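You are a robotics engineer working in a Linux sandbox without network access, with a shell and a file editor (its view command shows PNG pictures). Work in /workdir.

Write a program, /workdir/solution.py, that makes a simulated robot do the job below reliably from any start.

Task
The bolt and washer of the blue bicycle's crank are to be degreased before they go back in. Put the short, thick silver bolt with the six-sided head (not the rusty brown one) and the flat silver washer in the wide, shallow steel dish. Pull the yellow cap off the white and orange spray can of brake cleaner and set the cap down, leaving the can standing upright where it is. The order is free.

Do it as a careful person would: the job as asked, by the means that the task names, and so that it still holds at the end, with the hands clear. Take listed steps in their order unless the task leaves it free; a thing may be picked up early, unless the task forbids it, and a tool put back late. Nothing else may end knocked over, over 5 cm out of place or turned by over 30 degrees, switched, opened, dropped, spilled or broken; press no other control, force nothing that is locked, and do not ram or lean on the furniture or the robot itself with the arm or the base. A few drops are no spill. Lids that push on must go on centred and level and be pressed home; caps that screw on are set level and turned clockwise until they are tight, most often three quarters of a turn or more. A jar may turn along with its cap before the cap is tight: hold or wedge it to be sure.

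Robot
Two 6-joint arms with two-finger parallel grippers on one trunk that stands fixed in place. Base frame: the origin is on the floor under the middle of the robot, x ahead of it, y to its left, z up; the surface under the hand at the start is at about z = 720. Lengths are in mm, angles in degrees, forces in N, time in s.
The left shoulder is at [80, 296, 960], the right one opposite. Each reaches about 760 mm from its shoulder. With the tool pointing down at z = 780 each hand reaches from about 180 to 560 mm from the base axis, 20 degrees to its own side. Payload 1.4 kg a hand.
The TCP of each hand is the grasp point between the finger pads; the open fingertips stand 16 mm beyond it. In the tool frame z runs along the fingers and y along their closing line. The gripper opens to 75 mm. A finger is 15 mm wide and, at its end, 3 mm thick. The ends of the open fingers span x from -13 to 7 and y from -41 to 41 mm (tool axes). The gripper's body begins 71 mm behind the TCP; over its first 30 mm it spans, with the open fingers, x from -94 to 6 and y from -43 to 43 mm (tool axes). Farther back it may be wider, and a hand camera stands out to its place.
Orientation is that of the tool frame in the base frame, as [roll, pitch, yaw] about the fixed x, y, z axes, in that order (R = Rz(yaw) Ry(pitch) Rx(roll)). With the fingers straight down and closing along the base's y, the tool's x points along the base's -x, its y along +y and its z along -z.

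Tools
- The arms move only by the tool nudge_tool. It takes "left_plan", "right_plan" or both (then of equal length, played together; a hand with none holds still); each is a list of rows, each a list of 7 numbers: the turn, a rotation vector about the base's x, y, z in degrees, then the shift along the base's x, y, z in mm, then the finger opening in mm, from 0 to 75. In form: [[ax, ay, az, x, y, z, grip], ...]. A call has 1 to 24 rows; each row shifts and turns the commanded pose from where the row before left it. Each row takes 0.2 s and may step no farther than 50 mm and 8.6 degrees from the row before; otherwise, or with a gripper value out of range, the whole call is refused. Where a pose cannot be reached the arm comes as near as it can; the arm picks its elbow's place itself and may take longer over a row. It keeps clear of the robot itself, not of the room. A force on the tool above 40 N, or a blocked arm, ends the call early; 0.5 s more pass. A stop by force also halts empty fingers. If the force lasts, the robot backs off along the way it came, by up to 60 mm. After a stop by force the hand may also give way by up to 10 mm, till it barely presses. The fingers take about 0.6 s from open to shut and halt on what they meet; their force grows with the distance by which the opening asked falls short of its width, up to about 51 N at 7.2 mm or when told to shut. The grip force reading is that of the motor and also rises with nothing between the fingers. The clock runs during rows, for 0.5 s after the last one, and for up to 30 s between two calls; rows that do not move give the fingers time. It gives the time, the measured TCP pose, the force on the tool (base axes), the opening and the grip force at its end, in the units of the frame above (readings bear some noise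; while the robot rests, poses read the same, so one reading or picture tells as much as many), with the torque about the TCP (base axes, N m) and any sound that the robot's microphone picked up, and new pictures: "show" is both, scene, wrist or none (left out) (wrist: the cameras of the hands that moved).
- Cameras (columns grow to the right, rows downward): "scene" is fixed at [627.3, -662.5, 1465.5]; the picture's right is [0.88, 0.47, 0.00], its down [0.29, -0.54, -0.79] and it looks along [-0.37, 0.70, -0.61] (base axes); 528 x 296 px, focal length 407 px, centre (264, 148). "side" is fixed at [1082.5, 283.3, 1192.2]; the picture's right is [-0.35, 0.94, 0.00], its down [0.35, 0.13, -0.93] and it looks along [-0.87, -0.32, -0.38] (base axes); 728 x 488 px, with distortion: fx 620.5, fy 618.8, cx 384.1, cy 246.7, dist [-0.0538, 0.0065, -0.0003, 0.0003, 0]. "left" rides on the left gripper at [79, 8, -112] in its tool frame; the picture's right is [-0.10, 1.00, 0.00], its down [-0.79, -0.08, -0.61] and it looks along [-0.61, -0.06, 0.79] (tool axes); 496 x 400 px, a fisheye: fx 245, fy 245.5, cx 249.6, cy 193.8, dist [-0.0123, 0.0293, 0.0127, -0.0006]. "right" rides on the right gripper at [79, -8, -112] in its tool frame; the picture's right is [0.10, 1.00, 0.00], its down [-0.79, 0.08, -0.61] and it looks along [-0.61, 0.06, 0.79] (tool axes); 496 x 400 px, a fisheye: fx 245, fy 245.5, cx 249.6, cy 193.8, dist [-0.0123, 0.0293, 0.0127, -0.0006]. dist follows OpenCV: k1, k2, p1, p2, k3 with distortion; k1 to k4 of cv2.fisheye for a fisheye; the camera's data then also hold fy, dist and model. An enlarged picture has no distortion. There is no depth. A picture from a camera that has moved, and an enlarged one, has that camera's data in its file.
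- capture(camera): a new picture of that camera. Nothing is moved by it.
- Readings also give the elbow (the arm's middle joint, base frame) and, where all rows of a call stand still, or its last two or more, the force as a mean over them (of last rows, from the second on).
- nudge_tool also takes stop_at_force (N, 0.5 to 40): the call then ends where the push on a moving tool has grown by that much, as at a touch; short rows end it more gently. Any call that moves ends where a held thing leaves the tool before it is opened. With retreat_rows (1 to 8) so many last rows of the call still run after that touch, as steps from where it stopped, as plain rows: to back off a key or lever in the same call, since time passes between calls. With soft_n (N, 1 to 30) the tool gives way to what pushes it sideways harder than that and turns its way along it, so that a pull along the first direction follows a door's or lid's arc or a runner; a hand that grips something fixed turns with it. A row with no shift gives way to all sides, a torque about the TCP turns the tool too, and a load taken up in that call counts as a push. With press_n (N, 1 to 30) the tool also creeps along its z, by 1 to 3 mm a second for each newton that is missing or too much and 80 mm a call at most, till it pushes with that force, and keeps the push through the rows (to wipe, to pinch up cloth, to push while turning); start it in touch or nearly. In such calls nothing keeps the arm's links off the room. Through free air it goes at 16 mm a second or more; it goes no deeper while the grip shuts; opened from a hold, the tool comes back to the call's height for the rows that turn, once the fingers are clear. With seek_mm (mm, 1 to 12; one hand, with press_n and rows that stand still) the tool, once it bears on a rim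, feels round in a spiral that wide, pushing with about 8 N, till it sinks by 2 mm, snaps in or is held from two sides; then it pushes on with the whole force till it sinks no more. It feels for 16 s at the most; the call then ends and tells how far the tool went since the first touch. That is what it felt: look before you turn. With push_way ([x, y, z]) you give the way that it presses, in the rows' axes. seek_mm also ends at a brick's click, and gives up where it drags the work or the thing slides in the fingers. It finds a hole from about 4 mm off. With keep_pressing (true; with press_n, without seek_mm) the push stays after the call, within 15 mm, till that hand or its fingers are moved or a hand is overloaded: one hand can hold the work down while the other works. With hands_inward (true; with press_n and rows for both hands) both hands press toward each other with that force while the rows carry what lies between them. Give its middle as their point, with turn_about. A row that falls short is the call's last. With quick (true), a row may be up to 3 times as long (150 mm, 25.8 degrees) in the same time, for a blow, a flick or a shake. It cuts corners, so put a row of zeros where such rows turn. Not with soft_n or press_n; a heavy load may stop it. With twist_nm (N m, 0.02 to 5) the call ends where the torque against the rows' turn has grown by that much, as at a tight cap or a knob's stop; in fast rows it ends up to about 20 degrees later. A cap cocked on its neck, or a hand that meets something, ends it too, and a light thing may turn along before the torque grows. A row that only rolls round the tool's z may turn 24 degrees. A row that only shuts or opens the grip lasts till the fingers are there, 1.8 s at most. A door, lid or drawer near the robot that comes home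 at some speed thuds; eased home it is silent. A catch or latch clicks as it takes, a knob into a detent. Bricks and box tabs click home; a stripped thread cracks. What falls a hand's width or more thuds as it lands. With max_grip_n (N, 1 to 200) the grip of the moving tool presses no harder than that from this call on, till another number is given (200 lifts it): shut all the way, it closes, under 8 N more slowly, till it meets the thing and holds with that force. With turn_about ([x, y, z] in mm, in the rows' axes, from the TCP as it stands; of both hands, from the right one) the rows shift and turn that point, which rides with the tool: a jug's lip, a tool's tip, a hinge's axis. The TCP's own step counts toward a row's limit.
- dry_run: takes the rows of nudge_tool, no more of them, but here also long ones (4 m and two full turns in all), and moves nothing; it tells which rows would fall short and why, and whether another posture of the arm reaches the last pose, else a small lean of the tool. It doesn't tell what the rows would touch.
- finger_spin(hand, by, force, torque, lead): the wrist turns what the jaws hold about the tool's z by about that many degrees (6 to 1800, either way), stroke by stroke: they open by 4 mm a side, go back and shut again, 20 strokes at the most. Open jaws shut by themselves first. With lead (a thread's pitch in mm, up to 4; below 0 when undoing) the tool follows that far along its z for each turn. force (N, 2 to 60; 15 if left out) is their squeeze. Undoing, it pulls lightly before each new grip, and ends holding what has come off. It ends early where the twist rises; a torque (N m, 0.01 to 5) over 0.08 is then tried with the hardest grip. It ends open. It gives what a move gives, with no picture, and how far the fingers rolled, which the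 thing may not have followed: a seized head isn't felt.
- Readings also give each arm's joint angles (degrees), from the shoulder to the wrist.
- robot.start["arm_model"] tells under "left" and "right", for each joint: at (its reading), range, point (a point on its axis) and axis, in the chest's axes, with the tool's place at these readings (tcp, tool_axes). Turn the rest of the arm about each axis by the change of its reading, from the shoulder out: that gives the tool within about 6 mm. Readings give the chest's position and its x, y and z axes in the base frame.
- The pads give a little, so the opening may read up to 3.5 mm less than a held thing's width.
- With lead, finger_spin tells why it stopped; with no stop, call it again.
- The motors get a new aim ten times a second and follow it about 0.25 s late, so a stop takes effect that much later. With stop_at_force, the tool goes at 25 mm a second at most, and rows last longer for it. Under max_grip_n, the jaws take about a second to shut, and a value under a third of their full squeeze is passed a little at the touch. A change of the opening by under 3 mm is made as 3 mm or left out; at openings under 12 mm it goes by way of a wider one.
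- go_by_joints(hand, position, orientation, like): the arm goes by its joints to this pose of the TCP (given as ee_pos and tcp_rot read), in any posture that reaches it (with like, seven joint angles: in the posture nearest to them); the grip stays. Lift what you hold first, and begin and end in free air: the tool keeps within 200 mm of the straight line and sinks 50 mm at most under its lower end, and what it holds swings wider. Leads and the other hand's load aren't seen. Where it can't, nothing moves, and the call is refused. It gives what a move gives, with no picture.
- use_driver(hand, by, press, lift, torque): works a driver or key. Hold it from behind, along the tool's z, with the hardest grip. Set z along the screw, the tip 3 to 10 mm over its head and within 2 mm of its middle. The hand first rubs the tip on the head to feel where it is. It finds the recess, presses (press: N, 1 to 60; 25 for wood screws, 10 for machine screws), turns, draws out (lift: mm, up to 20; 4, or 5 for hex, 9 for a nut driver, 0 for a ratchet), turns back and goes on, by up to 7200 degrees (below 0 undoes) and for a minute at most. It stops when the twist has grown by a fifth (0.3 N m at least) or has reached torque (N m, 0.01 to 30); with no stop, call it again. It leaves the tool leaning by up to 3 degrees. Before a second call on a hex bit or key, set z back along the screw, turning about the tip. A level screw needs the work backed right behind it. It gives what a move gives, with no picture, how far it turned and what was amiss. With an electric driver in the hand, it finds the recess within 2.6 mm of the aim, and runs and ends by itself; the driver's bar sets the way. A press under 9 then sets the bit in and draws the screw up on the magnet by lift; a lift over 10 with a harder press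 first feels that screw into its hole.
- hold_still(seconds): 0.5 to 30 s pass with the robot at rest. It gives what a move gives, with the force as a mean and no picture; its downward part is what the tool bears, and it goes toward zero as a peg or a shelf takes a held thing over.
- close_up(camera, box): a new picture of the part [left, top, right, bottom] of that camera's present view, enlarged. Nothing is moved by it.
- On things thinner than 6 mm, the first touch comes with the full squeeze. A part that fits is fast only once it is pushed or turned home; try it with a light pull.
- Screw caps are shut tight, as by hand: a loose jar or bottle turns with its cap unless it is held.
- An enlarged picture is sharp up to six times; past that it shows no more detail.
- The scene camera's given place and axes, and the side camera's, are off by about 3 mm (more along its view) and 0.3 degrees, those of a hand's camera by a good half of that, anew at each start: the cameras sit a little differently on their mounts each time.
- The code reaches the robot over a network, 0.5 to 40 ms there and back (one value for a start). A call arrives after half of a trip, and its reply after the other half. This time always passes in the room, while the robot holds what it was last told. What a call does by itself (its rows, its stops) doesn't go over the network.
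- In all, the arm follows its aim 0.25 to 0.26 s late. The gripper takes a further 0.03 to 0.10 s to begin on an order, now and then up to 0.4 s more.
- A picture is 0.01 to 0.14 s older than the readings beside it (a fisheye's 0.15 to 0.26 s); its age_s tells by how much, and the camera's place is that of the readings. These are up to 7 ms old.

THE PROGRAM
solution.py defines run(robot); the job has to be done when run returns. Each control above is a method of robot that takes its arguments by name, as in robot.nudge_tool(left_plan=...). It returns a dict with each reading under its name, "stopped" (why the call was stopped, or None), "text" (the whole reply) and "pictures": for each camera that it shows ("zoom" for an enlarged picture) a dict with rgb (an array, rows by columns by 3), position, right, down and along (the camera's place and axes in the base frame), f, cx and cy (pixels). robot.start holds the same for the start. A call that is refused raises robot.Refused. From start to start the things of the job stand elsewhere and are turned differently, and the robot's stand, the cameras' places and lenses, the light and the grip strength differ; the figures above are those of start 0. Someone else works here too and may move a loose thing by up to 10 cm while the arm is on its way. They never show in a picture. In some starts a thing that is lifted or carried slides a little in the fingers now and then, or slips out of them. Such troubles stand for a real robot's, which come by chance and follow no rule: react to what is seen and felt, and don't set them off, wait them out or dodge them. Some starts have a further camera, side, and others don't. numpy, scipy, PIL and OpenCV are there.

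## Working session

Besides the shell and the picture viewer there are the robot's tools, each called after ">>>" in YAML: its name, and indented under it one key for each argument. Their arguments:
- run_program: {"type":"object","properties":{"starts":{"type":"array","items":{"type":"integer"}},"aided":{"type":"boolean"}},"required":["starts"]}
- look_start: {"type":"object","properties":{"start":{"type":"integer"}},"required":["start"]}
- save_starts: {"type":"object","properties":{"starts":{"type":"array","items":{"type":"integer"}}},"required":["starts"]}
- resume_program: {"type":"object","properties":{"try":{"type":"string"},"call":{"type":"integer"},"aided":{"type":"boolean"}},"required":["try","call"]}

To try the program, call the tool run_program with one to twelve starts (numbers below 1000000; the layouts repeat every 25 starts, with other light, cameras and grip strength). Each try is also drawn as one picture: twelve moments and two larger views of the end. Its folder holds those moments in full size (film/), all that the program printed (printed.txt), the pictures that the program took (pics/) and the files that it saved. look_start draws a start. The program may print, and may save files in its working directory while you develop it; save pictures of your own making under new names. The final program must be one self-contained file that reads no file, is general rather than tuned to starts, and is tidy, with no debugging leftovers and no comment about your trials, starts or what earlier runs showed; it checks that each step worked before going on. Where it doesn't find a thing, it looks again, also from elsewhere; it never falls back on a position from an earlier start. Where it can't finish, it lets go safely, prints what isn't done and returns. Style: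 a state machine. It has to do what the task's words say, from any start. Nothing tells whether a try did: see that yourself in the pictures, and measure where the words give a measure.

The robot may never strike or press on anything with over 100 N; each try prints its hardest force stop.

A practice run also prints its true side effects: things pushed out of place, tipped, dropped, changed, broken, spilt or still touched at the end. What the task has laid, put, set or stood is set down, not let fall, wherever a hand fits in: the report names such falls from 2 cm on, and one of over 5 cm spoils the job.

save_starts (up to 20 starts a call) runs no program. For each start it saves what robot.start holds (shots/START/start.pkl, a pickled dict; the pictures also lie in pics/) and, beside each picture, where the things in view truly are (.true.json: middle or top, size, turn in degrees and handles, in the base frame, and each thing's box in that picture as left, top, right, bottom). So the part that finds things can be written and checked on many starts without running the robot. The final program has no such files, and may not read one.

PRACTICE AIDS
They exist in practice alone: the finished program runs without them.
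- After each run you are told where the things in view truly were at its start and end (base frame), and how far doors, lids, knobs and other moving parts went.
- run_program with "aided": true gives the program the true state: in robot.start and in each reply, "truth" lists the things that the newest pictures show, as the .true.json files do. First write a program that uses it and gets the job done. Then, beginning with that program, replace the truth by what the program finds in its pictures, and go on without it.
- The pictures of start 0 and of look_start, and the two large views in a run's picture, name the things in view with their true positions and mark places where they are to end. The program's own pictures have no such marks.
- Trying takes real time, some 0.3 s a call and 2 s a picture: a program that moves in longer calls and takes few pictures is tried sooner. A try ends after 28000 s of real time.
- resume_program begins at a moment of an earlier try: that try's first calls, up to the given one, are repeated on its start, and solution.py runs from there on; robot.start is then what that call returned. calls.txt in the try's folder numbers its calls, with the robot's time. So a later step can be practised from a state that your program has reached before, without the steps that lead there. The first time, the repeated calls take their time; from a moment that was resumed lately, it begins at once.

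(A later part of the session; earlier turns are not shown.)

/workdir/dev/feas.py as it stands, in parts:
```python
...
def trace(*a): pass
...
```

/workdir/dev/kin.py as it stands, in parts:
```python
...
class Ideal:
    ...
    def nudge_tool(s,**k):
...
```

```bash
cd /workdir && ls runs | tail -22; for r in 052_start2 053_start8 049_start213 050_start213; do echo == $r; ls runs/$r; cat runs/$r/printed.txt | head -20; tail -12 runs/$r/calls.txt | cut -c1-200; done; grep -n "options" parts/*.py | head
```

```text
048_start210
048_start211
048_start212
048_start213
048_start214
048_start215
049_start213
050_start213
051_start14
051_start2
051_start3
051_start6
051_start8
051_start9
052_start2
053_start8
054_start13
054_start17
054_start2
054_start21
054_start5
054_start9
== 052_start2
calls.txt
film
film.png
pics
printed.txt
solution.py
26 [412.0, 35.4, 738.5] 25.8 0.0
21 [412.2, 35.5, 738.6] 21.3 1.1
0 [411.8, 35.4, 738.6] 18.2 52.0
up [403.0, 43.2, 754.8] 18.2 52.2
110 93.8 s nudge_tool
111 94.8 s nudge_tool
112 95.7 s nudge_tool
113 96.6 s nudge_tool
114 97.6 s nudge_tool
115 98.5 s nudge_tool
116 98.5 s capture
117 99.9 s nudge_tool
118 101.2 s nudge_tool
119 102.6 s nudge_tool
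120 103.9 s nudge_tool
121 103.9 s close_up
== 053_start8
calls.txt
film
film.png
pics
printed.txt
solution.py
26 [403.8, 145.5, 735.1] 26.2 1.2
21 [403.7, 145.3, 735.0] 21.1 0.2
0 [403.8, 145.4, 735.0] 17.8 58.6
up [393.8, 150.2, 755.1] 17.8 58.7
110 92.5 s nudge_tool
111 93.5 s nudge_tool
112 94.4 s nudge_tool
113 95.4 s nudge_tool
114 96.3 s nudge_tool
115 97.2 s nudge_tool
116 97.3 s capture
117 98.7 s nudge_tool
118 100.2 s nudge_tool
119 101.5 s nudge_tool
120 102.9 s nudge_tool
121 102.9 s close_up
== 049_start213
calls.txt
film
film.png
pics
printed.txt
solution.py
{'right_ee_pos': [540.8, -69.3, 746.8], 'right_tcp_rot': [-153.1, 39.2, -56.2], 'right_ft_force': [-1.4, 0.0, 2.0], 'right_moment': [0.04, 0.04, 0.04], 'right_gripper_width': 38.1, 'right_grasp_force': 0.1, 'right_elbow': [289.9, -229.1, 1105.9]}
{'right_ee_pos': [542.3, -69.0, 747.3], 'right_tcp_rot': [-152.6, 38.9, -55.9], 'right_ft_force': [1.4, 0.1, 0.7], 'right_mean force': [1.35, 0.01, 0.92], 'right_moment': [0.03, 0.06, 0.01], 'right_gripper_width': 29.9, 'right_grasp_force': 0.0, 'right_elbow': [289.9, -229.1, 1105.9]}
{'right_ee_pos': [542.5, -69.5, 747.1], 'right_tcp_rot': [-152.6, 38.9, -55.9], 'right_ft_force': [-0.1, -1.2, 0.9], 'right_mean force': [0.31, 0.1, 1.69], 'right_moment': [0.01, 0.07, 0.0], 'right_gripper_width': 24.0, 'right_grasp_force': 0.0, 'right_elbow': [290.0, -229.2, 1105.0]}
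{'right_ee_pos': [542.6, -69.1, 747.1], 'right_tcp_rot': [-152.5, 38.9, -55.8], 'right_ft_force': [1.3, -0.8, 1.8], 'right_mean force': [1.34, -0.02, 1.6], 'right_moment': [-0.06, 0.1, 0.0], 'right_gripper_width': 18.2, 'right_grasp_force': 1.0, 'right_elbow': [290.0, -229.2, 1105.0]}
{'right_ee_pos': [542.7, -69.2, 747.0], 'right_tcp_rot': [-152.5, 38.9, -55.9], 'right_ft_force': [-3.3, -0.5, 2.5], 'right_mean force': [-2.94, -0.95, 2.29], 'right_moment': [-0.02, -0.08, 0.0], 'right_gripper_width': 16.8, 'right_grasp_force': 48.3, 'right_elbow': [290.0, -229.2, 1105.0]}
{'right_ee_pos': [542.7, -69.2, 747.0], 'right_tcp_rot': [-152.5, 38.9, -55.9], 'right_ft_force': [-4.6, -0.9, 2.5], 'right_mean force': [-3.91, -0.78, 1.92], 'right_moment': [-0.01, -0.09, -0.03], 'right_gripper_width': 16.8, 'right_grasp_force': 48.5, 'right_elbow': [290.0, -229.2, 1105.0]}
262 239.0 s capture
263 239.1 s close_up
264 240.0 s nudge_tool
265 240.0 s close_up
266 241.1 s nudge_tool
267 241.2 s close_up
268 242.3 s nudge_tool
269 242.3 s close_up
270 243.4 s nudge_tool
271 243.4 s close_up
272 244.4 s nudge_tool
273 244.4 s close_up
== 050_start213
calls.txt
film
film.png
pics
printed.txt
solution.py
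{'right_ee_pos': [549.8, -66.8, 757.2], 'right_tcp_rot': [-149.9, 38.5, -54.1], 'right_ft_force': [-0.4, -1.2, 3.3], 'right_mean force': [-0.67, -0.74, 2.33], 'right_moment': [0.07, -0.04, 0.03], 'right_gripper_width': 0.0, 'right_grasp_force': 42.4, 'right_elbow': [288.0, -230.0, 1109.1]}
{'right_ee_pos': [549.7, -66.8, 757.1], 'right_tcp_rot': [-149.9, 38.5, -54.2], 'right_ft_force': [-0.8, -0.3, 2.6], 'right_mean force': [-1.12, -0.79, 2.83], 'right_moment': [0.09, -0.07, 0.07], 'right_gripper_width': 0.0, 'right_grasp_force': 42.4, 'right_elbow': [288.0, -230.0, 1109.1]}
254 232.7 s nudge_tool
255 232.7 s capture
256 233.0 s capture
257 233.1 s close_up
258 236.2 s nudge_tool
259 237.2 s nudge_tool
260 238.1 s nudge_tool
261 239.0 s nudge_tool
262 240.5 s nudge_tool
263 240.6 s close_up
264 241.5 s nudge_tool
265 241.5 s close_up
parts/40_arm.py:212:    def play(self, rows, **options):
parts/40_arm.py:214:            self.rig.nudge({self: rows[first:first + 24]}, **options)
parts/50_rig.py:15:    def nudge(self, plans, **options):
parts/50_rig.py:17:        reply = self.robot.nudge_tool(**{arm.name + "_plan": rows for arm, rows in plans.items()}, **options)
parts/60_job.py:82:        options = np.vstack([above, between(above, own(arm, REST))])
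parts/60_job.py:83:        gaps, leeway = self.room.clearance(arm, options, arm.width)
parts/60_job.py:84:        self.go(arm, options[np.argmax((gaps > 18) & (leeway > 8))])
parts/60_job.py:284:        options = []
parts/60_job.py:291:            options.append((merits.max(), arm, stances[merits.argmax()]))
parts/60_job.py:293:        merit, self.arm, self.stance = max(options, key=lambda option: option[0])
```

```bash
cd /workdir && cat runs/052_start2/solution.py; cat runs/049_start213/solution.py; for r in 052_start2 053_start8 049_start213; do echo $r; wc -l runs/$r/calls.txt; ls runs/$r/pics | head -5; done; grep -n "STATE pinch" runs/051_start2/trace.txt runs/051_start8/trace.txt | head
```

```text
def run(robot):
    for g in (26, 21, 0):
        s = robot.nudge_tool(left_plan=[[0, 0, 0, 0, 0, 0, g]] * 3)
        print(g, s["left_ee_pos"], s["left_gripper_width"], s["left_grasp_force"])
    s = robot.nudge_tool(left_plan=[[0, 0, 0, 0, 0, 8, 0]] * 4)
    print("up", s["left_ee_pos"], s["left_gripper_width"], s["left_grasp_force"])
    robot.close_up(camera="left", box=[175, 60, 325, 210])
def run(robot):
    s = robot.start
    def show(s): print({k: s[k] for k in s if k.startswith("right") and "joint" not in k})
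    show(s)
    robot.capture(camera="right")
    robot.close_up(camera="right", box=[190, 100, 310, 220])
    for g in (30, 24, 18, 12, 0):
        show(robot.nudge_tool(right_plan=[[0, 0, 0, 0, 0, 0, g]] * 2))
        robot.close_up(camera="right", box=[190, 100, 310, 220])
052_start2
121 runs/052_start2/calls.txt
128_left.json
128_left.png
134_zoom.json
134_zoom.png
053_start8
121 runs/053_start8/calls.txt
129_left.json
129_left.png
135_zoom.json
135_zoom.png
049_start213
273 runs/049_start213/calls.txt
288_right.json
288_right.png
289_zoom.json
289_zoom.png
291_zoom.json
runs/051_start2/trace.txt:114:[116 98] STATE pinch
runs/051_start2/trace.txt:232:[217 172] STATE pinch
runs/051_start2/trace.txt:345:[279 234] STATE pinch
runs/051_start2/trace.txt:571:[443 430] STATE pinch
runs/051_start8/trace.txt:112:[116 97] STATE pinch
runs/051_start8/trace.txt:228:[223 170] STATE pinch
runs/051_start8/trace.txt:614:[501 406] STATE pinch
runs/051_start8/trace.txt:729:[565 468] STATE pinch
runs/051_start8/trace.txt:960:[729 660] STATE pinch
```

```bash
cd /workdir && cat > solution.py <<'EOF'
def run(robot):
    s = robot.start
    hand = "left" if s["left_ee_pos"][2] < s["right_ee_pos"][2] else "right"
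    def go(rows, **k):
        s = robot.nudge_tool(**{hand + "_plan": rows}, **k)
        print(k, s["time"], s[hand + "_ee_pos"], s[hand + "_gripper_width"], s[hand + "_grasp_force"], s["stopped"])
    print(s["time"], s[hand + "_gripper_width"])
    go([[0, 0, 0, 0, 0, 0, 0]] * 3, max_grip_n=6)
    go([[0, 0, 0, 0, 0, 0, 0]] * 3)
    go([[0, 0, 0, 0, 0, 0, 0]] * 3, max_grip_n=200)
    go([[0, 0, 0, 0, 0, 8, 0]] * 4)
EOF
sed -n 255,266p runs/048_start213/calls.txt; sed -n 255,266p runs/049_start213/calls.txt
```

```text
255 232.7 s capture
256 233.0 s capture
257 233.1 s close_up
258 236.2 s nudge_tool
259 237.2 s nudge_tool
260 238.1 s nudge_tool
261 239.0 s nudge_tool
262 240.5 s nudge_tool
263 241.9 s nudge_tool
264 242.8 s nudge_tool
265 243.9 s nudge_tool
266 245.2 s nudge_tool
255 232.7 s capture
256 233.0 s capture
257 233.1 s close_up
258 236.2 s nudge_tool
259 237.2 s nudge_tool
260 238.1 s nudge_tool
261 239.0 s nudge_tool
262 239.0 s capture
263 239.1 s close_up
264 240.0 s nudge_tool
265 240.0 s close_up
266 241.1 s nudge_tool
```

>>> resume_program:
  try: "051_start2"
  call: 116

```text
start 2: the program ran to its end; ended at 105 s after 4 calls; force stops 0; side effects: washer is still touched; picture: runs/055_start2/film.png
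truly, at the start (base frame, mm): crank bolt middle [359.0, -163.0, 732.0], turned -7.0 degrees; parts dish middle [378.0, 261.0, 741.0], turned -8.0 degrees; 22 mm washer middle [415.0, 37.0, 721.0], turned 6.0 degrees; brake cleaner can middle [416.0, -100.0, 801.0], turned 93.0 degrees; lid middle [416.0, -100.0, 873.0], turned 93.0 degrees; screwdriver middle [658.0, 160.0, 728.0], turned -152.0 degrees; pliers handle middle [627.0, -214.0, 725.0], turned to 0.0 degrees (shut 0.0, open 28.0); pliers handle middle [618.0, -270.0, 726.0], turned to 0.0 degrees (shut 0.0, open 28.0); black pliers middle [625.0, -225.0, 725.0], turned 10.0 degrees; 13 mm spanner middle [591.0, -340.0, 723.0], turned -177.0 degrees; red pliers middle [623.0, -292.0, 726.0], turned 2.0 degrees
truly, at the end (base frame, mm): crank bolt middle [359.0, -163.0, 732.0], turned -7.0 degrees; parts dish middle [378.0, 261.0, 741.0], turned -8.0 degrees; 22 mm washer middle [406.0, 44.0, 737.0], turned 27.0 degrees; brake cleaner can middle [416.0, -100.0, 801.0], turned 93.0 degrees; lid middle [416.0, -100.0, 873.0], turned 93.0 degrees; screwdriver middle [658.0, 160.0, 728.0], turned -152.0 degrees; open tin middle [280.0, -540.0, 757.0], turned -90.0 degrees; steel pin middle [679.0, 1.0, 723.0], turned -177.0 degrees; 10 mm spanner middle [730.0, 78.0, 723.0], turned 152.0 degrees; crank dust cap middle [742.0, 34.0, 724.0], turned -90.0 degrees; crank dust cap middle [750.0, 100.0, 724.0], turned -90.0 degrees; pliers handle middle [618.0, -270.0, 726.0], turned to 0.0 degrees (shut 0.0, open 28.0); pedal middle [363.0, -691.0, 730.0], turned -10.0 degrees; pedal platform middle [360.0, -704.0, 730.0], turned to 0.0 degrees (shut 0.0, open 360.0); 13 mm spanner middle [591.0, -340.0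, 723.0], turned -177.0 degrees; red pliers middle [623.0, -292.0, 726.0], turned 2.0 degrees
truly, parts that move: pliers handle turns from 0 (shut) to 28 (open) degrees: 0 at the start, 0 to 0 on the way, 0 at the end; pliers handle turns from 0 (shut) to 28 (open) degrees: 0 at the start, 0 to 0 on the way, 0 at the end; pliers handle turns from 0 (shut) to 28 (open) degrees: 0 at the start, 0 to 0 on the way, 0 at the end; pedal platform turns from 0 (shut) to 360 (open) degrees: 0 at the start, 0 to 0 on the way, 0 at the end
98.5 38.0
{'max_grip_n': 6} 100.9 [412.2, 35.8, 738.8] 18.6 6.6 None
{} 102.0 [412.2, 35.8, 738.8] 18.6 6.5 None
{'max_grip_n': 200} 103.2 [412.0, 35.4, 738.8] 17.9 47.4 None
{} 104.5 [403.1, 42.8, 755.6] 17.9 47.2 None
```

>>> resume_program:
  try: "051_start8"
  call: 116

```text
start 8: the program ran to its end; ended at 103 s after 4 calls; force stops 0; side effects: none; picture: runs/056_start8/film.png
truly, at the start (base frame, mm): crank bolt middle [581.0, -46.0, 732.0], turned 147.0 degrees; parts dish middle [529.0, 179.0, 741.0], turned 96.0 degrees; 22 mm washer middle [404.0, 141.0, 721.0], turned -25.0 degrees; brake cleaner can middle [451.0, -9.0, 801.0], turned 36.0 degrees; open tin middle [380.0, -490.0, 757.0], turned -90.0 degrees; lid middle [451.0, -9.0, 873.0], turned 36.0 degrees; pedal middle [463.0, -641.0, 730.0], turned -10.0 degrees; pedal platform middle [460.0, -654.0, 730.0], turned to 0.0 degrees (shut 0.0, open 360.0)
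truly, at the end (base frame, mm): crank bolt middle [581.0, -46.0, 732.0], turned 147.0 degrees; parts dish middle [529.0, 179.0, 741.0], turned 96.0 degrees; 22 mm washer middle [414.0, 140.0, 721.0], turned -5.0 degrees; brake cleaner can middle [451.0, -9.0, 801.0], turned 36.0 degrees; lid middle [451.0, -9.0, 873.0], turned 36.0 degrees; open tin middle [380.0, -490.0, 757.0], turned -90.0 degrees; screwdriver middle [758.0, 210.0, 728.0], turned -152.0 degrees; pedal middle [463.0, -641.0, 730.0], turned -10.0 degrees; steel pin middle [779.0, 51.0, 723.0], turned -177.0 degrees; pedal platform middle [460.0, -654.0, 730.0], turned to 0.0 degrees (shut 0.0, open 360.0); 10 mm spanner middle [830.0, 128.0, 723.0], turned 152.0 degrees
truly, parts that move: pedal platform turns from 0 (shut) to 360 (open) degrees: 0 at the start, 0 to 0 on the way, 0 at the end; pliers handle turns from 0 (shut) to 28 (open) degrees: 0 at the start, 0 to 0 on the way, 0 at the end
97.3 38.1
{'max_grip_n': 6} 99.8 [403.8, 145.2, 735.0] 18.5 9.2 None
{} 101.0 [403.8, 145.2, 734.9] 18.5 9.1 None
{'max_grip_n': 200} 102.1 [402.1, 144.7, 735.9] 0.0 44.7 stopped in row 2 (left hand): the held thing left the tool; the commanded pose is now the measured one
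{} 103.5 [398.3, 147.1, 761.8] 0.0 44.8 None
```

>>> resume_program:
  try: "048_start213"
  call: 261

```text
start 213: the program ran to its end; ended at 245 s after 4 calls; force stops 0; side effects: crank bolt is still touched; picture: runs/057_start213/film.png
truly, at the start (base frame, mm): crank bolt middle [483.0, -62.0, 732.0], turned 60.0 degrees; parts dish middle [430.0, 242.0, 741.0], turned -174.0 degrees; 22 mm washer middle [437.0, 67.0, 721.0], turned 108.0 degrees; brake cleaner can middle [592.0, -17.0, 801.0], turned 79.0 degrees; open tin middle [330.0, -490.0, 757.0], turned -90.0 degrees; pedal middle [413.0, -641.0, 730.0], turned -10.0 degrees; pedal platform middle [410.0, -654.0, 730.0], turned to 0.0 degrees (shut 0.0, open 360.0); lid middle [592.0, -17.0, 873.0], turned 79.0 degrees; screwdriver middle [708.0, 211.0, 728.0], turned -152.0 degrees
truly, at the end (base frame, mm): crank bolt middle [538.0, -72.0, 744.0], turned -133.0 degrees; parts dish middle [430.0, 242.0, 741.0], turned -174.0 degrees; 22 mm washer middle [417.0, 239.0, 735.0], turned 109.0 degrees; brake cleaner can middle [592.0, -17.0, 801.0], turned 79.0 degrees; lid middle [592.0, -17.0, 873.0], turned 79.0 degrees; pliers handle middle [677.0, -164.0, 725.0], turned to 0.0 degrees (shut 0.0, open 28.0); black pliers middle [675.0, -175.0, 725.0], turned 10.0 degrees; pliers handle middle [668.0, -220.0, 726.0], turned to 0.0 degrees (shut 0.0, open 28.0); red pliers middle [673.0, -242.0, 726.0], turned 2.0 degrees; steel pin middle [729.0, 51.0, 723.0], turned -177.0 degrees; 13 mm spanner middle [641.0, -290.0, 723.0], turned -177.0 degrees; socket wrench middle [803.0, -22.0, 730.0], turned -168.0 degrees; screwdriver middle [708.0, 211.0, 728.0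], turned -152.0 degrees; crank dust cap middle [792.0, 84.0, 724.0], turned -90.0 degrees; steel pipe middle [847.0, -84.0, 732.0], turned -157.0 degrees; 10 mm spanner middle [780.0, 128.0, 723.0], turned 152.0 degrees
truly, parts that move: pedal platform turns from 0 (shut) to 360 (open) degrees: 0 at the start, 0 to 0 on the way, 0 at the end; pliers handle turns from 0 (shut) to 28 (open) degrees: 0 at the start, 0 to 0 on the way, 0 at the end; pliers handle turns from 0 (shut) to 28 (open) degrees: 0 at the start, 0 to 0 on the way, 0 at the end
239.0 38.1
{'max_grip_n': 6} 241.5 [542.9, -69.1, 746.5] 17.9 4.5 None
{} 242.7 [542.9, -69.1, 746.5] 17.9 4.0 None
{'max_grip_n': 200} 243.8 [542.9, -69.3, 746.5] 16.8 49.3 None
{} 245.1 [535.1, -71.9, 760.9] 16.8 49.2 None
```

```bash
cd /workdir && cat > solution.py <<'EOF'
def run(robot):
    s = robot.start
    hand = "left" if s["left_ee_pos"][2] < s["right_ee_pos"][2] else "right"
    def go(rows, **k):
        s = robot.nudge_tool(**{hand + "_plan": rows}, **k)
        print(k, s["time"], s[hand + "_ee_pos"], s[hand + "_gripper_width"], s[hand + "_grasp_force"], s["stopped"])
    print(s["time"], s[hand + "_gripper_width"])
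    robot.close_up(camera=hand, box=[200, 110, 300, 210])
    go([[0, 0, 0, 0, 0, 0, 0]] * 3, max_grip_n=6)
    robot.close_up(camera=hand, box=[200, 110, 300, 210])
    go([[0, 0, 0, 0, 0, 8, 0]] * 4)
    robot.close_up(camera=hand, box=[200, 110, 300, 210])
    go([[0, 0, 0, 30, 0, 0, 0], [0, 0, 0, -30, 0, 0, 0]] * 6)
    for f in (12, 18, 25, 35, 200):
        go([[0, 0, 0, 0, 0, 0, 0]] * 3, max_grip_n=f)
        go([[0, 0, 0, 30, 0, 0, 0], [0, 0, 0, -30, 0, 0, 0]] * 6)
    robot.close_up(camera=hand, box=[200, 110, 300, 210])
EOF
sed -n 100,113p runs/051_start8/trace.txt | cut -c1-170
```

```text
[110 92] creep left [-0.13 -0.05 -3.59] [0.48 0.59 0.16]
[111 94]    nudge left 2 [404.8 144.1 736.2] F [0.2 0.1 1.5] w 38.10 g 0.10 
[111 94] creep left [-0.26  0.03 -0.89] [0.48 0.59 0.16]
[112 94]    nudge left 2 [404.7 144.3 735.2] F [-0.8 -0.5  3. ] w 38.10 g 0.10 
[112 94] creep left [-0.17 -0.18  0.1 ] [0.47 0.59 0.16]
[113 95]    nudge left 2 [404.7 144.3 735.1] F [-0.9 -0.3  3.6] w 38.10 g 0.00 
[113 95] creep left [-0.17 -0.18  0.2 ] [0.47 0.59 0.16]
[114 96]    nudge left 2 [404.5 143.9 735.1] F [-0.9  0.2  6.5] w 38.10 g 0.40 
[114 96] creep left [0.04 0.23 0.21] [0.48 0.59 0.16]
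[115 97]    nudge left 2 [404.5 144.1 735.2] F [ 2.1 -0.9  2. ] w 38.10 g 0.00 
[115 97] landed [-0.04 -0.02 -0.11 -0.16  0.55 -0.52]
[116 97] locate left True [404.1  136.39 737.06] [-0.07 -0.7  -0.09] [ 0.04  0.01 -0.1 ]
[116 97] STATE pinch
[116 97] down [-0.11 -0.73 -0.2  -0.27  0.54 -0.48]
```

>>> resume_program:
  try: "051_start8"
  call: 116

```text
start 8: the program ran to its end; ended at 125 s after 17 calls; force stops 0; side effects: none; picture: runs/058_start8/film.png
truly, at the start (base frame, mm): crank bolt middle [581.0, -46.0, 732.0], turned 147.0 degrees; parts dish middle [529.0, 179.0, 741.0], turned 96.0 degrees; 22 mm washer middle [404.0, 141.0, 721.0], turned -25.0 degrees; brake cleaner can middle [451.0, -9.0, 801.0], turned 36.0 degrees; open tin middle [380.0, -490.0, 757.0], turned -90.0 degrees; lid middle [451.0, -9.0, 873.0], turned 36.0 degrees; pedal middle [463.0, -641.0, 730.0], turned -10.0 degrees; pedal platform middle [460.0, -654.0, 730.0], turned to 0.0 degrees (shut 0.0, open 360.0)
truly, at the end (base frame, mm): crank bolt middle [581.0, -46.0, 732.0], turned 147.0 degrees; parts dish middle [529.0, 179.0, 741.0], turned 96.0 degrees; 22 mm washer middle [405.0, 146.0, 721.0], turned 8.0 degrees; brake cleaner can middle [451.0, -9.0, 801.0], turned 36.0 degrees; lid middle [451.0, -9.0, 873.0], turned 36.0 degrees; open tin middle [380.0, -490.0, 757.0], turned -90.0 degrees; screwdriver middle [758.0, 210.0, 728.0], turned -152.0 degrees; pedal middle [463.0, -641.0, 730.0], turned -10.0 degrees; steel pin middle [779.0, 51.0, 723.0], turned -177.0 degrees; pedal platform middle [460.0, -654.0, 730.0], turned to 0.0 degrees (shut 0.0, open 360.0); 10 mm spanner middle [830.0, 128.0, 723.0], turned 152.0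 degrees
truly, parts that move: pedal platform turns from 0 (shut) to 360 (open) degrees: 0 at the start, 0 to 0 on the way, 0 at the end; pliers handle turns from 0 (shut) to 28 (open) degrees: 0 at the start, 0 to 0 on the way, 0 at the end
97.3 38.1
{'max_grip_n': 6} 99.7 [403.8, 145.2, 735.0] 18.5 9.2 None
{} 101.1 [394.5, 150.1, 753.6] 5.9 0.1 stopped in row 4 (left hand): the held thing left the tool; the commanded pose is now the measured one
{} 104.1 [392.9, 154.2, 747.6] 0.0 12.0 None
{'max_grip_n': 12} 105.2 [393.2, 154.1, 748.6] 0.0 11.7 None
{} 108.2 [392.3, 153.5, 748.3] 0.0 11.8 None
{'max_grip_n': 18} 109.3 [392.2, 152.9, 748.9] 0.0 12.2 None
{} 112.2 [390.9, 151.2, 749.0] 0.0 11.9 None
{'max_grip_n': 25} 113.4 [390.7, 151.2, 748.9] 0.0 11.4 None
{} 116.3 [394.1, 152.9, 747.7] 0.0 11.6 None
{'max_grip_n': 35} 117.5 [394.0, 152.9, 747.5] 0.0 11.8 None
{} 120.4 [391.4, 152.0, 749.1] 0.0 11.6 None
{'max_grip_n': 200} 121.5 [391.2, 152.0, 749.0] 0.0 12.2 None
{} 124.5 [391.7, 150.4, 749.6] 0.0 11.8 None
```

```bash
cd /workdir && ls runs/058_start8/pics | grep zoom.png; python3 - <<'EOF'
from PIL import Image
import glob
fs=sorted(glob.glob('runs/058_start8/pics/*zoom.png'))[-4:]
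ims=[Image.open(f).convert('RGB') for f in fs]
W=sum(i.width for i in ims); im=Image.new('RGB',(W,ims[0].height)); x=0
for i in ims: im.paste(i,(x,0)); x+=i.width
im.save('/tmp/v.png'); print(im.size)
EOF
grep -n "option\|sight" runs/051_start8/trace.txt | head -8 | cut -c1-200
```

```text
131_zoom.png
133_zoom.png
135_zoom.png
150_zoom.png
(1984, 496)
53:[85 41] option left 325.45 [404.21 138.71 737.26   4.97  20.     0.  ]
54:[85 41] option right 281.04 [402.95 135.94 737.01  51.81  32.     0.  ]
69:[94 80] sight washer <[405.2 137.2 721. ] fit 0.92> [ 0.  -1.6  0. ] 1
75:[98 83] sight washer <[405.2 137.2 721. ] fit 0.87> [0. 0. 0.] 1
93:[107 89] sight washer <[405.2 137.2 721. ] fit 0.85> [0. 0. 0.] 1
172:[194 134] option left 310.78 [416.88 136.3  736.76  35.94  36.     0.  ]
173:[194 134] option right 277.37 [416.38 135.38 736.43  40.6   40.     0.  ]
187:[202 154] sight washer <[419.4 139.4 721. ] fit 0.93> [-1.2  0.4  0. ] 1
```

View /tmp/v.png

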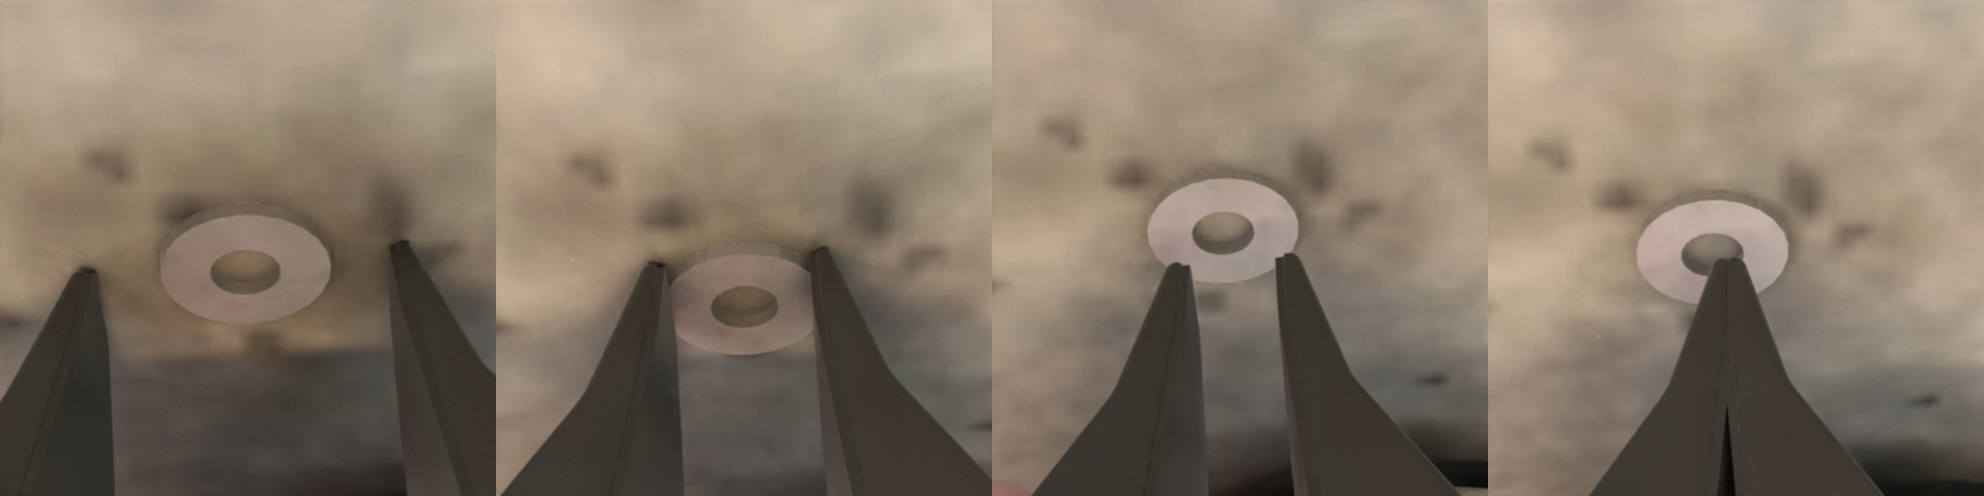

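```bash
cd /workdir && cat > dev/pinchstats.py <<'EOF'
import glob,re,sys,numpy as np
rows=[]
for f in sorted(glob.glob('runs/0*/trace.txt')):
    if f[5:8]<sys.argv[1]: continue
    L=open(f).read().split('\n'); opts=[]; task=None
    for i,l in enumerate(L):
        if 'STATE plan_pick' in l: opts=[]
        m=re.search(r'\] option (left|right) (\S+) \[([^\]]*)\]$',l)
        if m: opts.append((float(m[2]),m[1],np.array(m[3].split(),float)))
        m=re.search(r'\] sight (\w+)',l)
        if m: task=m[1]
        if l.endswith('STATE pinch') and opts and task==sys.argv[2]:
            _,arm,st=max(opts,key=lambda o:o[0])
            seg=[]
            for k in L[i+1:i+400]:
                if 'STATE recover' in k or 'STATE set_down' in k: break
                seg.append(k)
            bad=[k for k in seg if 'TROUBLE' in k]
            d=re.search(r'down \[([^\]]*)\]',seg[0]); d=np.array(d[1].split(),float)
            h=np.radians(st[3]); ah=d[0]*np.cos(h)+d[1]*np.sin(h); sd=-d[0]*np.sin(h)+d[1]*np.cos(h)
            ws=[re.search(r' w (\S+) g (\S+)',k).groups() for k in seg if 'nudge '+arm in k]
            rows.append((st[4],f[5:-10],arm,round(ah,1),round(sd,1),round(d[2],1),d[4].round(1),d[5].round(1),st[5],ws[0][0],ws[-1][0],bad[0][18:80] if bad else ''))
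import collections
c=collections.Counter((r[0],bool(r[-1])) for r in rows)
for t in sorted({r[0] for r in rows}): print('tilt',t,'ok',c[t,False],'bad',c[t,True])
for r in sorted(rows):
    if r[-1] or len(sys.argv)>3: print(*r)
EOF
python3 dev/pinchstats.py 025 washer; python3 dev/pinchstats.py 025 bolt; grep -n "range(0, 5\|def pinching" -A1 dev/parts_v1/60_job.py | head; grep -n "PINCHES =" dev/parts_v1/60_job.py
```

```text
256:        angles = fan(arm, thing.place, range(-90, 91, 10), range(0, 51, 5), leans)
257-        below, depth = PINCHES[self.task]
--
279:                ends, end_merits = self.settings(arm, self.dish_spots(), range(0, 51, 5))
280-                change = abs(stances[:, 4, None] - ends[:, 4])
9:PINCHES = {"washer": (1.0, 2.0), "bolt": (7.0, 9.0), "cap": (12.0, 20.0)}Traceback (most recent call last):
  File "/workdir/dev/pinchstats.py", line 19, in <module>
    d=re.search(r'down \[([^\]]*)\]',seg[0]); d=np.array(d[1].split(),float)
                                                         ~^^^
TypeError: 'NoneType' object is not subscriptable
Traceback (most recent call last):
  File "/workdir/dev/pinchstats.py", line 19, in <module>
    d=re.search(r'down \[([^\]]*)\]',seg[0]); d=np.array(d[1].split(),float)
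                                                         ~^^^
TypeError: 'NoneType' object is not subscriptable
```

```bash
cd /workdir && sed -i "s|d=re.search(r'down \\\\\[(\[^\\\\\]\]\*)\\\\\]',seg\[0\]); d=np.array(d\[1\].split(),float)|d=re.search(r'down \\\\[([^\\\\]]*)\\\\]',seg[0]); d=np.array(d[1].split(),float) if d else np.full(6,np.nan)|" dev/pinchstats.py; grep -n "d=re" dev/pinchstats.py; python3 dev/pinchstats.py 025 washer; python3 dev/pinchstats.py 025 bolt
```

```text
19:            d=re.search(r'down \[([^\]]*)\]',seg[0]); d=np.array(d[1].split(),float) if d else np.full(6,np.nan)
tilt 0.0 ok 11 bad 0
tilt 4.0 ok 5 bad 0
tilt 5.0 ok 4 bad 1
tilt 10.0 ok 21 bad 5
tilt 15.0 ok 2 bad 0
tilt 16.0 ok 2 bad 1
tilt 20.0 ok 2 bad 1
tilt 25.0 ok 1 bad 0
tilt 30.0 ok 3 bad 1
tilt 35.0 ok 5 bad 2
tilt 36.0 ok 2 bad 1
5.0 046_start139 left -0.2 0.2 -0.9 0.5 0.2 0.0 20.60 0.00 slip
10.0 044_start120 left -0.5 -0.5 -0.6 -0.2 0.3 0.0 17.90 0.00 a move was stopped: stopped in row 3 (left hand): the held thi
10.0 046_start136 left 0.7 -0.4 -0.5 -0.2 -0.1 0.0 20.70 0.00 slip
10.0 046_start137 left -0.7 -0.5 -1.2 -0.5 0.0 0.0 18.00 0.00 slip
10.0 046_start148 left -0.2 -0.7 -0.9 0.2 0.0 0.0 17.60 0.00 slip
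10.0 046_start160 left 2.0 -1.2 -1.0 0.9 -0.1 0.0 18.00 0.00 slip
16.0 051_start2 left -0.7 -1.1 -1.3 0.4 0.0 0.0 0.00 0.00 the fingers missed the washer
20.0 051_start8 left -0.2 -0.7 -0.2 0.5 -0.5 0.0 0.00 0.00 he fingers missed the washer
30.0 025_start19 left nan nan nan nan nan 0.0 38.10 0.00 he fingers missed the washer
35.0 025_start30 left nan nan nan nan nan 0.0 38.10 0.00 the fingers missed the washer
35.0 025_start30 left nan nan nan nan nan 0.0 38.10 0.00 the fingers missed the washer
36.0 054_start5 left 0.1 -1.4 -0.6 -0.3 0.0 0.0 26.50 18.00 need at least one array to concatenate
tilt 0.0 ok 2 bad 0
tilt 5.0 ok 1 bad 0
tilt 10.0 ok 1 bad 1
tilt 15.0 ok 4 bad 1
tilt 16.0 ok 1 bad 0
tilt 20.0 ok 8 bad 1
tilt 24.0 ok 2 bad 0
tilt 25.0 ok 7 bad 1
tilt 28.0 ok 4 bad 0
tilt 30.0 ok 7 bad 1
tilt 32.0 ok 1 bad 0
tilt 35.0 ok 7 bad 1
tilt 40.0 ok 5 bad 0
tilt 44.0 ok 3 bad 1
tilt 45.0 ok 5 bad 3
tilt 48.0 ok 6 bad 3
10.0 046_start148 right -1.0 0.4 -0.6 0.2 0.6 0.0 17.20 0.00 slip
15.0 046_start160 right -2.8 -0.3 -0.9 -0.2 -0.2 20.0 17.30 0.00 slip
20.0 046_start146 left -1.8 -0.2 -2.0 -0.1 -0.0 0.0 17.20 0.00 slip
25.0 046_start134 left -0.2 -0.8 -0.0 0.3 -0.2 0.0 17.30 0.00 slip
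30.0 046_start137 right 2.6 0.0 0.8 -0.0 0.1 0.0 17.30 0.00 slip
35.0 046_start139 left -0.6 -0.2 -0.1 0.6 0.2 0.0 17.00 0.00 slip
44.0 054_start5 left 0.5 -0.2 0.6 0.1 0.0 0.0 25.90 17.30 need at least one array to concatenate
45.0 025_start30 left nan nan nan nan nan 0.0 37.80 0.00 a move was stopped: stopped in row 1 (left hand): the held thi
45.0 046_start136 left -5.9 -0.3 -8.7 -1.3 -0.1 0.0 17.50 0.00 slip
45.0 046_start155 left 0.3 0.0 0.6 -0.1 0.0 0.0 17.20 0.00 slip
48.0 054_start13 left 0.0 -0.1 0.1 -0.1 0.1 0.0 26.00 17.00 a move was stopped: stopped in row 3 (left hand): the held thi
48.0 054_start13 left 0.2 0.7 0.7 0.3 -0.0 0.0 26.00 16.80 a move was stopped: stopped in row 3 (left hand): the held thi
48.0 054_start9 left 0.4 1.3 0.0 0.5 -0.2 0.0 25.90 17.00 a move was stopped: stopped in row 3 (left hand): the held thi
```

```bash
cd /workdir && python3 dev/pinchstats.py 051 washer all; for r in 054_start13 054_start17 054_start21 054_start2 054_start9; do grep -n -m1 "STATE pinch" runs/$r/trace.txt; done
cat > solution.py <<'EOF'
def run(robot):
    s = robot.start
    hand = "left" if s["left_ee_pos"][2] < s["right_ee_pos"][2] else "right"
    def go(rows, **k):
        s = robot.nudge_tool(**{hand + "_plan": rows}, **k)
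        print(k, s["time"], s[hand + "_ee_pos"], s[hand + "_gripper_width"], s[hand + "_grasp_force"], s["stopped"])
        robot.close_up(camera=hand, box=[210, 120, 290, 200])
    robot.close_up(camera=hand, box=[210, 120, 290, 200])
    for g in (26, 23, 20, 17, 0):
        go([[0, 0, 0, 0, 0, 0, g]] * 3)
    go([[0, 0, 0, 0, 0, 8, 0]] * 4)
EOF
cat > dev/zooms.py <<'EOF'
from PIL import Image
import glob,sys
n=int(sys.argv[1]); rows=[]
for r in sys.argv[2:]:
    fs=sorted(glob.glob(glob.glob('runs/'+r+'*')[0]+'/pics/*zoom.png'),key=lambda f:int(f.split('/')[-1].split('_')[0]))[-n:]
    rows.append([Image.open(f).convert('RGB').resize((400,400)) for f in fs])
c=min(n,4); k=(n+c-1)//c
im=Image.new('RGB',(400*c,400*k*len(rows)))
for j,ims in enumerate(rows):
    for i,a in enumerate(ims): im.paste(a,(400*(i%c),400*(j*k+i//c)))
im.save('/tmp/v.png')
EOF
```

```text
tilt 0.0 ok 8 bad 0
tilt 4.0 ok 5 bad 0
tilt 16.0 ok 2 bad 1
tilt 20.0 ok 0 bad 1
tilt 36.0 ok 2 bad 1
0.0 051_start2 left -1.4 1.5 -1.6 0.2 0.1 0.0 20.50 20.50 
0.0 051_start8 left -0.1 -0.0 -0.3 -0.1 -0.2 0.0 20.70 20.70 
0.0 051_start9 left -0.8 -0.1 -0.8 -0.4 -0.4 0.0 18.10 17.80 
0.0 051_start9 left 0.4 -0.5 -1.2 0.6 0.4 0.0 18.10 18.10 
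0.0 054_start2 left 1.0 0.4 -1.7 0.2 0.5 0.0 25.80 17.90 
0.0 054_start21 left 0.5 -0.5 -0.3 -0.1 0.0 0.0 25.80 17.90 
0.0 054_start9 left -1.0 0.5 -0.9 -0.4 -0.4 0.0 25.90 18.10 
0.0 054_start9 left -0.4 0.7 -1.4 -0.2 0.2 0.0 25.90 18.10 
4.0 051_start14 left -2.0 -0.2 -0.5 -1.2 0.3 0.0 18.00 18.00 
4.0 051_start3 left -1.8 -1.1 -1.1 -0.9 0.0 0.0 18.10 17.90 
4.0 054_start13 left 1.9 -0.4 -0.7 0.5 0.2 0.0 26.00 18.10 
4.0 054_start17 left -1.4 -1.0 -0.5 -0.0 0.2 0.0 26.10 18.20 
4.0 054_start17 left 0.0 -0.3 -0.6 -0.3 -0.2 0.0 26.40 20.50 
16.0 051_start2 left -0.7 -1.1 -1.3 0.4 0.0 0.0 0.00 0.00 the fingers missed the washer
16.0 051_start6 left -1.4 -0.3 -0.8 -0.7 0.2 0.0 18.10 17.80 
16.0 054_start2 left 0.5 0.1 -1.3 0.6 0.0 0.0 25.80 17.90 
20.0 051_start8 left -0.2 -0.7 -0.2 0.5 -0.5 0.0 0.00 0.00 he fingers missed the washer
36.0 051_start6 left -0.7 -0.5 -0.3 -0.3 0.1 0.0 18.10 18.10 
36.0 051_start8 left -0.4 -0.4 -0.1 -0.1 -0.0 0.0 17.60 17.60 
36.0 054_start5 left 0.1 -1.4 -0.6 -0.3 0.0 0.0 26.50 18.00 need at least one array to concatenate
114:[117 100] STATE pinch
114:[118 92] STATE pinch
204:[160 144] STATE pinch
151:[133 113] STATE pinch
112:[123 100] STATE pinch
```

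>>> resume_program:
  try: "051_start8"
  call: 116

```text
start 8: the program ran to its end; ended at 105 s after 13 calls; force stops 0; side effects: washer is still touched; picture: runs/059_start8/film.png
truly, at the start (base frame, mm): crank bolt middle [581.0, -46.0, 732.0], turned 147.0 degrees; parts dish middle [529.0, 179.0, 741.0], turned 96.0 degrees; 22 mm washer middle [404.0, 141.0, 721.0], turned -25.0 degrees; brake cleaner can middle [451.0, -9.0, 801.0], turned 36.0 degrees; open tin middle [380.0, -490.0, 757.0], turned -90.0 degrees; lid middle [451.0, -9.0, 873.0], turned 36.0 degrees; pedal middle [463.0, -641.0, 730.0], turned -10.0 degrees; pedal platform middle [460.0, -654.0, 730.0], turned to 0.0 degrees (shut 0.0, open 360.0)
truly, at the end (base frame, mm): crank bolt middle [581.0, -46.0, 732.0], turned 147.0 degrees; parts dish middle [529.0, 179.0, 741.0], turned 96.0 degrees; 22 mm washer middle [398.0, 148.0, 740.0], turned 3.0 degrees; brake cleaner can middle [451.0, -9.0, 801.0], turned 36.0 degrees; lid middle [451.0, -9.0, 873.0], turned 36.0 degrees; open tin middle [380.0, -490.0, 757.0], turned -90.0 degrees; screwdriver middle [758.0, 210.0, 728.0], turned -152.0 degrees; pedal middle [463.0, -641.0, 730.0], turned -10.0 degrees; steel pin middle [779.0, 51.0, 723.0], turned -177.0 degrees; pedal platform middle [460.0, -654.0, 730.0], turned to 0.0 degrees (shut 0.0, open 360.0); 10 mm spanner middle [830.0, 128.0, 723.0], turned 152.0 degrees
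truly, parts that move: pedal platform turns from 0 (shut) to 360 (open) degrees: 0 at the start, 0 to 0 on the way, 0 at the end; pliers handle turns from 0 (shut) to 28 (open) degrees: 0 at the start, 0 to 0 on the way, 0 at the end
{} 98.5 [403.8, 145.8, 735.0] 26.2 1.3 None
{} 99.7 [403.8, 145.6, 734.9] 23.1 0.0 None
{} 100.8 [403.9, 145.5, 734.9] 18.7 6.1 None
{} 102.2 [403.6, 144.9, 735.1] 18.5 10.6 None
{} 103.4 [403.8, 145.3, 735.0] 17.8 59.1 None
{} 104.8 [394.6, 150.1, 754.8] 17.8 59.1 None
```

>>> resume_program:
  try: "054_start9"
  call: 123

```text
start 9: the program ran to its end; ended at 108 s after 13 calls; force stops 0; side effects: washer is still touched; picture: runs/060_start9/film.png
truly, at the start (base frame, mm): crank bolt middle [362.0, -147.0, 732.0], turned -168.0 degrees; parts dish middle [405.0, 339.0, 741.0], turned -62.0 degrees; 22 mm washer middle [241.0, 158.0, 721.0], turned -88.0 degrees; brake cleaner can middle [419.0, -14.0, 801.0], turned -137.0 degrees; lid middle [419.0, -14.0, 873.0], turned -137.0 degrees; screwdriver middle [658.0, 211.0, 728.0], turned -152.0 degrees
truly, at the end (base frame, mm): crank bolt middle [362.0, -147.0, 732.0], turned -168.0 degrees; parts dish middle [405.0, 339.0, 741.0], turned -62.0 degrees; 22 mm washer middle [240.0, 163.0, 748.0], turned -78.0 degrees; brake cleaner can middle [419.0, -14.0, 801.0], turned -137.0 degrees; open tin middle [280.0, -490.0, 757.0], turned -90.0 degrees; lid middle [419.0, -14.0, 873.0], turned -137.0 degrees; pedal middle [363.0, -641.0, 730.0], turned -10.0 degrees; pedal platform middle [360.0, -654.0, 730.0], turned to 0.0 degrees (shut 0.0, open 360.0); screwdriver middle [658.0, 211.0, 728.0], turned -152.0 degrees; 13 mm spanner middle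 [591.0, -290.0, 723.0], turned -177.0 degrees
truly, parts that move: pliers handle turns from 0 (shut) to 28 (open) degrees: 0 at the start, 0 to 0 on the way, 0 at the end; pedal platform turns from 0 (shut) to 360 (open) degrees: 0 at the start, 0 to 0 on the way, 0 at the end; pliers handle turns from 0 (shut) to 28 (open) degrees: 0 at the start, 0 to 0 on the way, 0 at the end
{} 101.1 [243.3, 166.7, 736.1] 25.9 0.0 None
{} 102.3 [243.8, 166.5, 736.0] 22.9 0.6 None
{} 103.5 [243.8, 166.3, 736.1] 20.0 0.1 None
{} 104.8 [244.0, 166.1, 736.0] 18.5 19.2 None
{} 106.2 [243.8, 166.2, 736.1] 18.1 55.1 None
{} 107.6 [238.9, 170.5, 762.9] 18.1 55.0 None
```

```bash
cd /workdir && python3 dev/zooms.py 7 059 060
```

```text
(no output)
```

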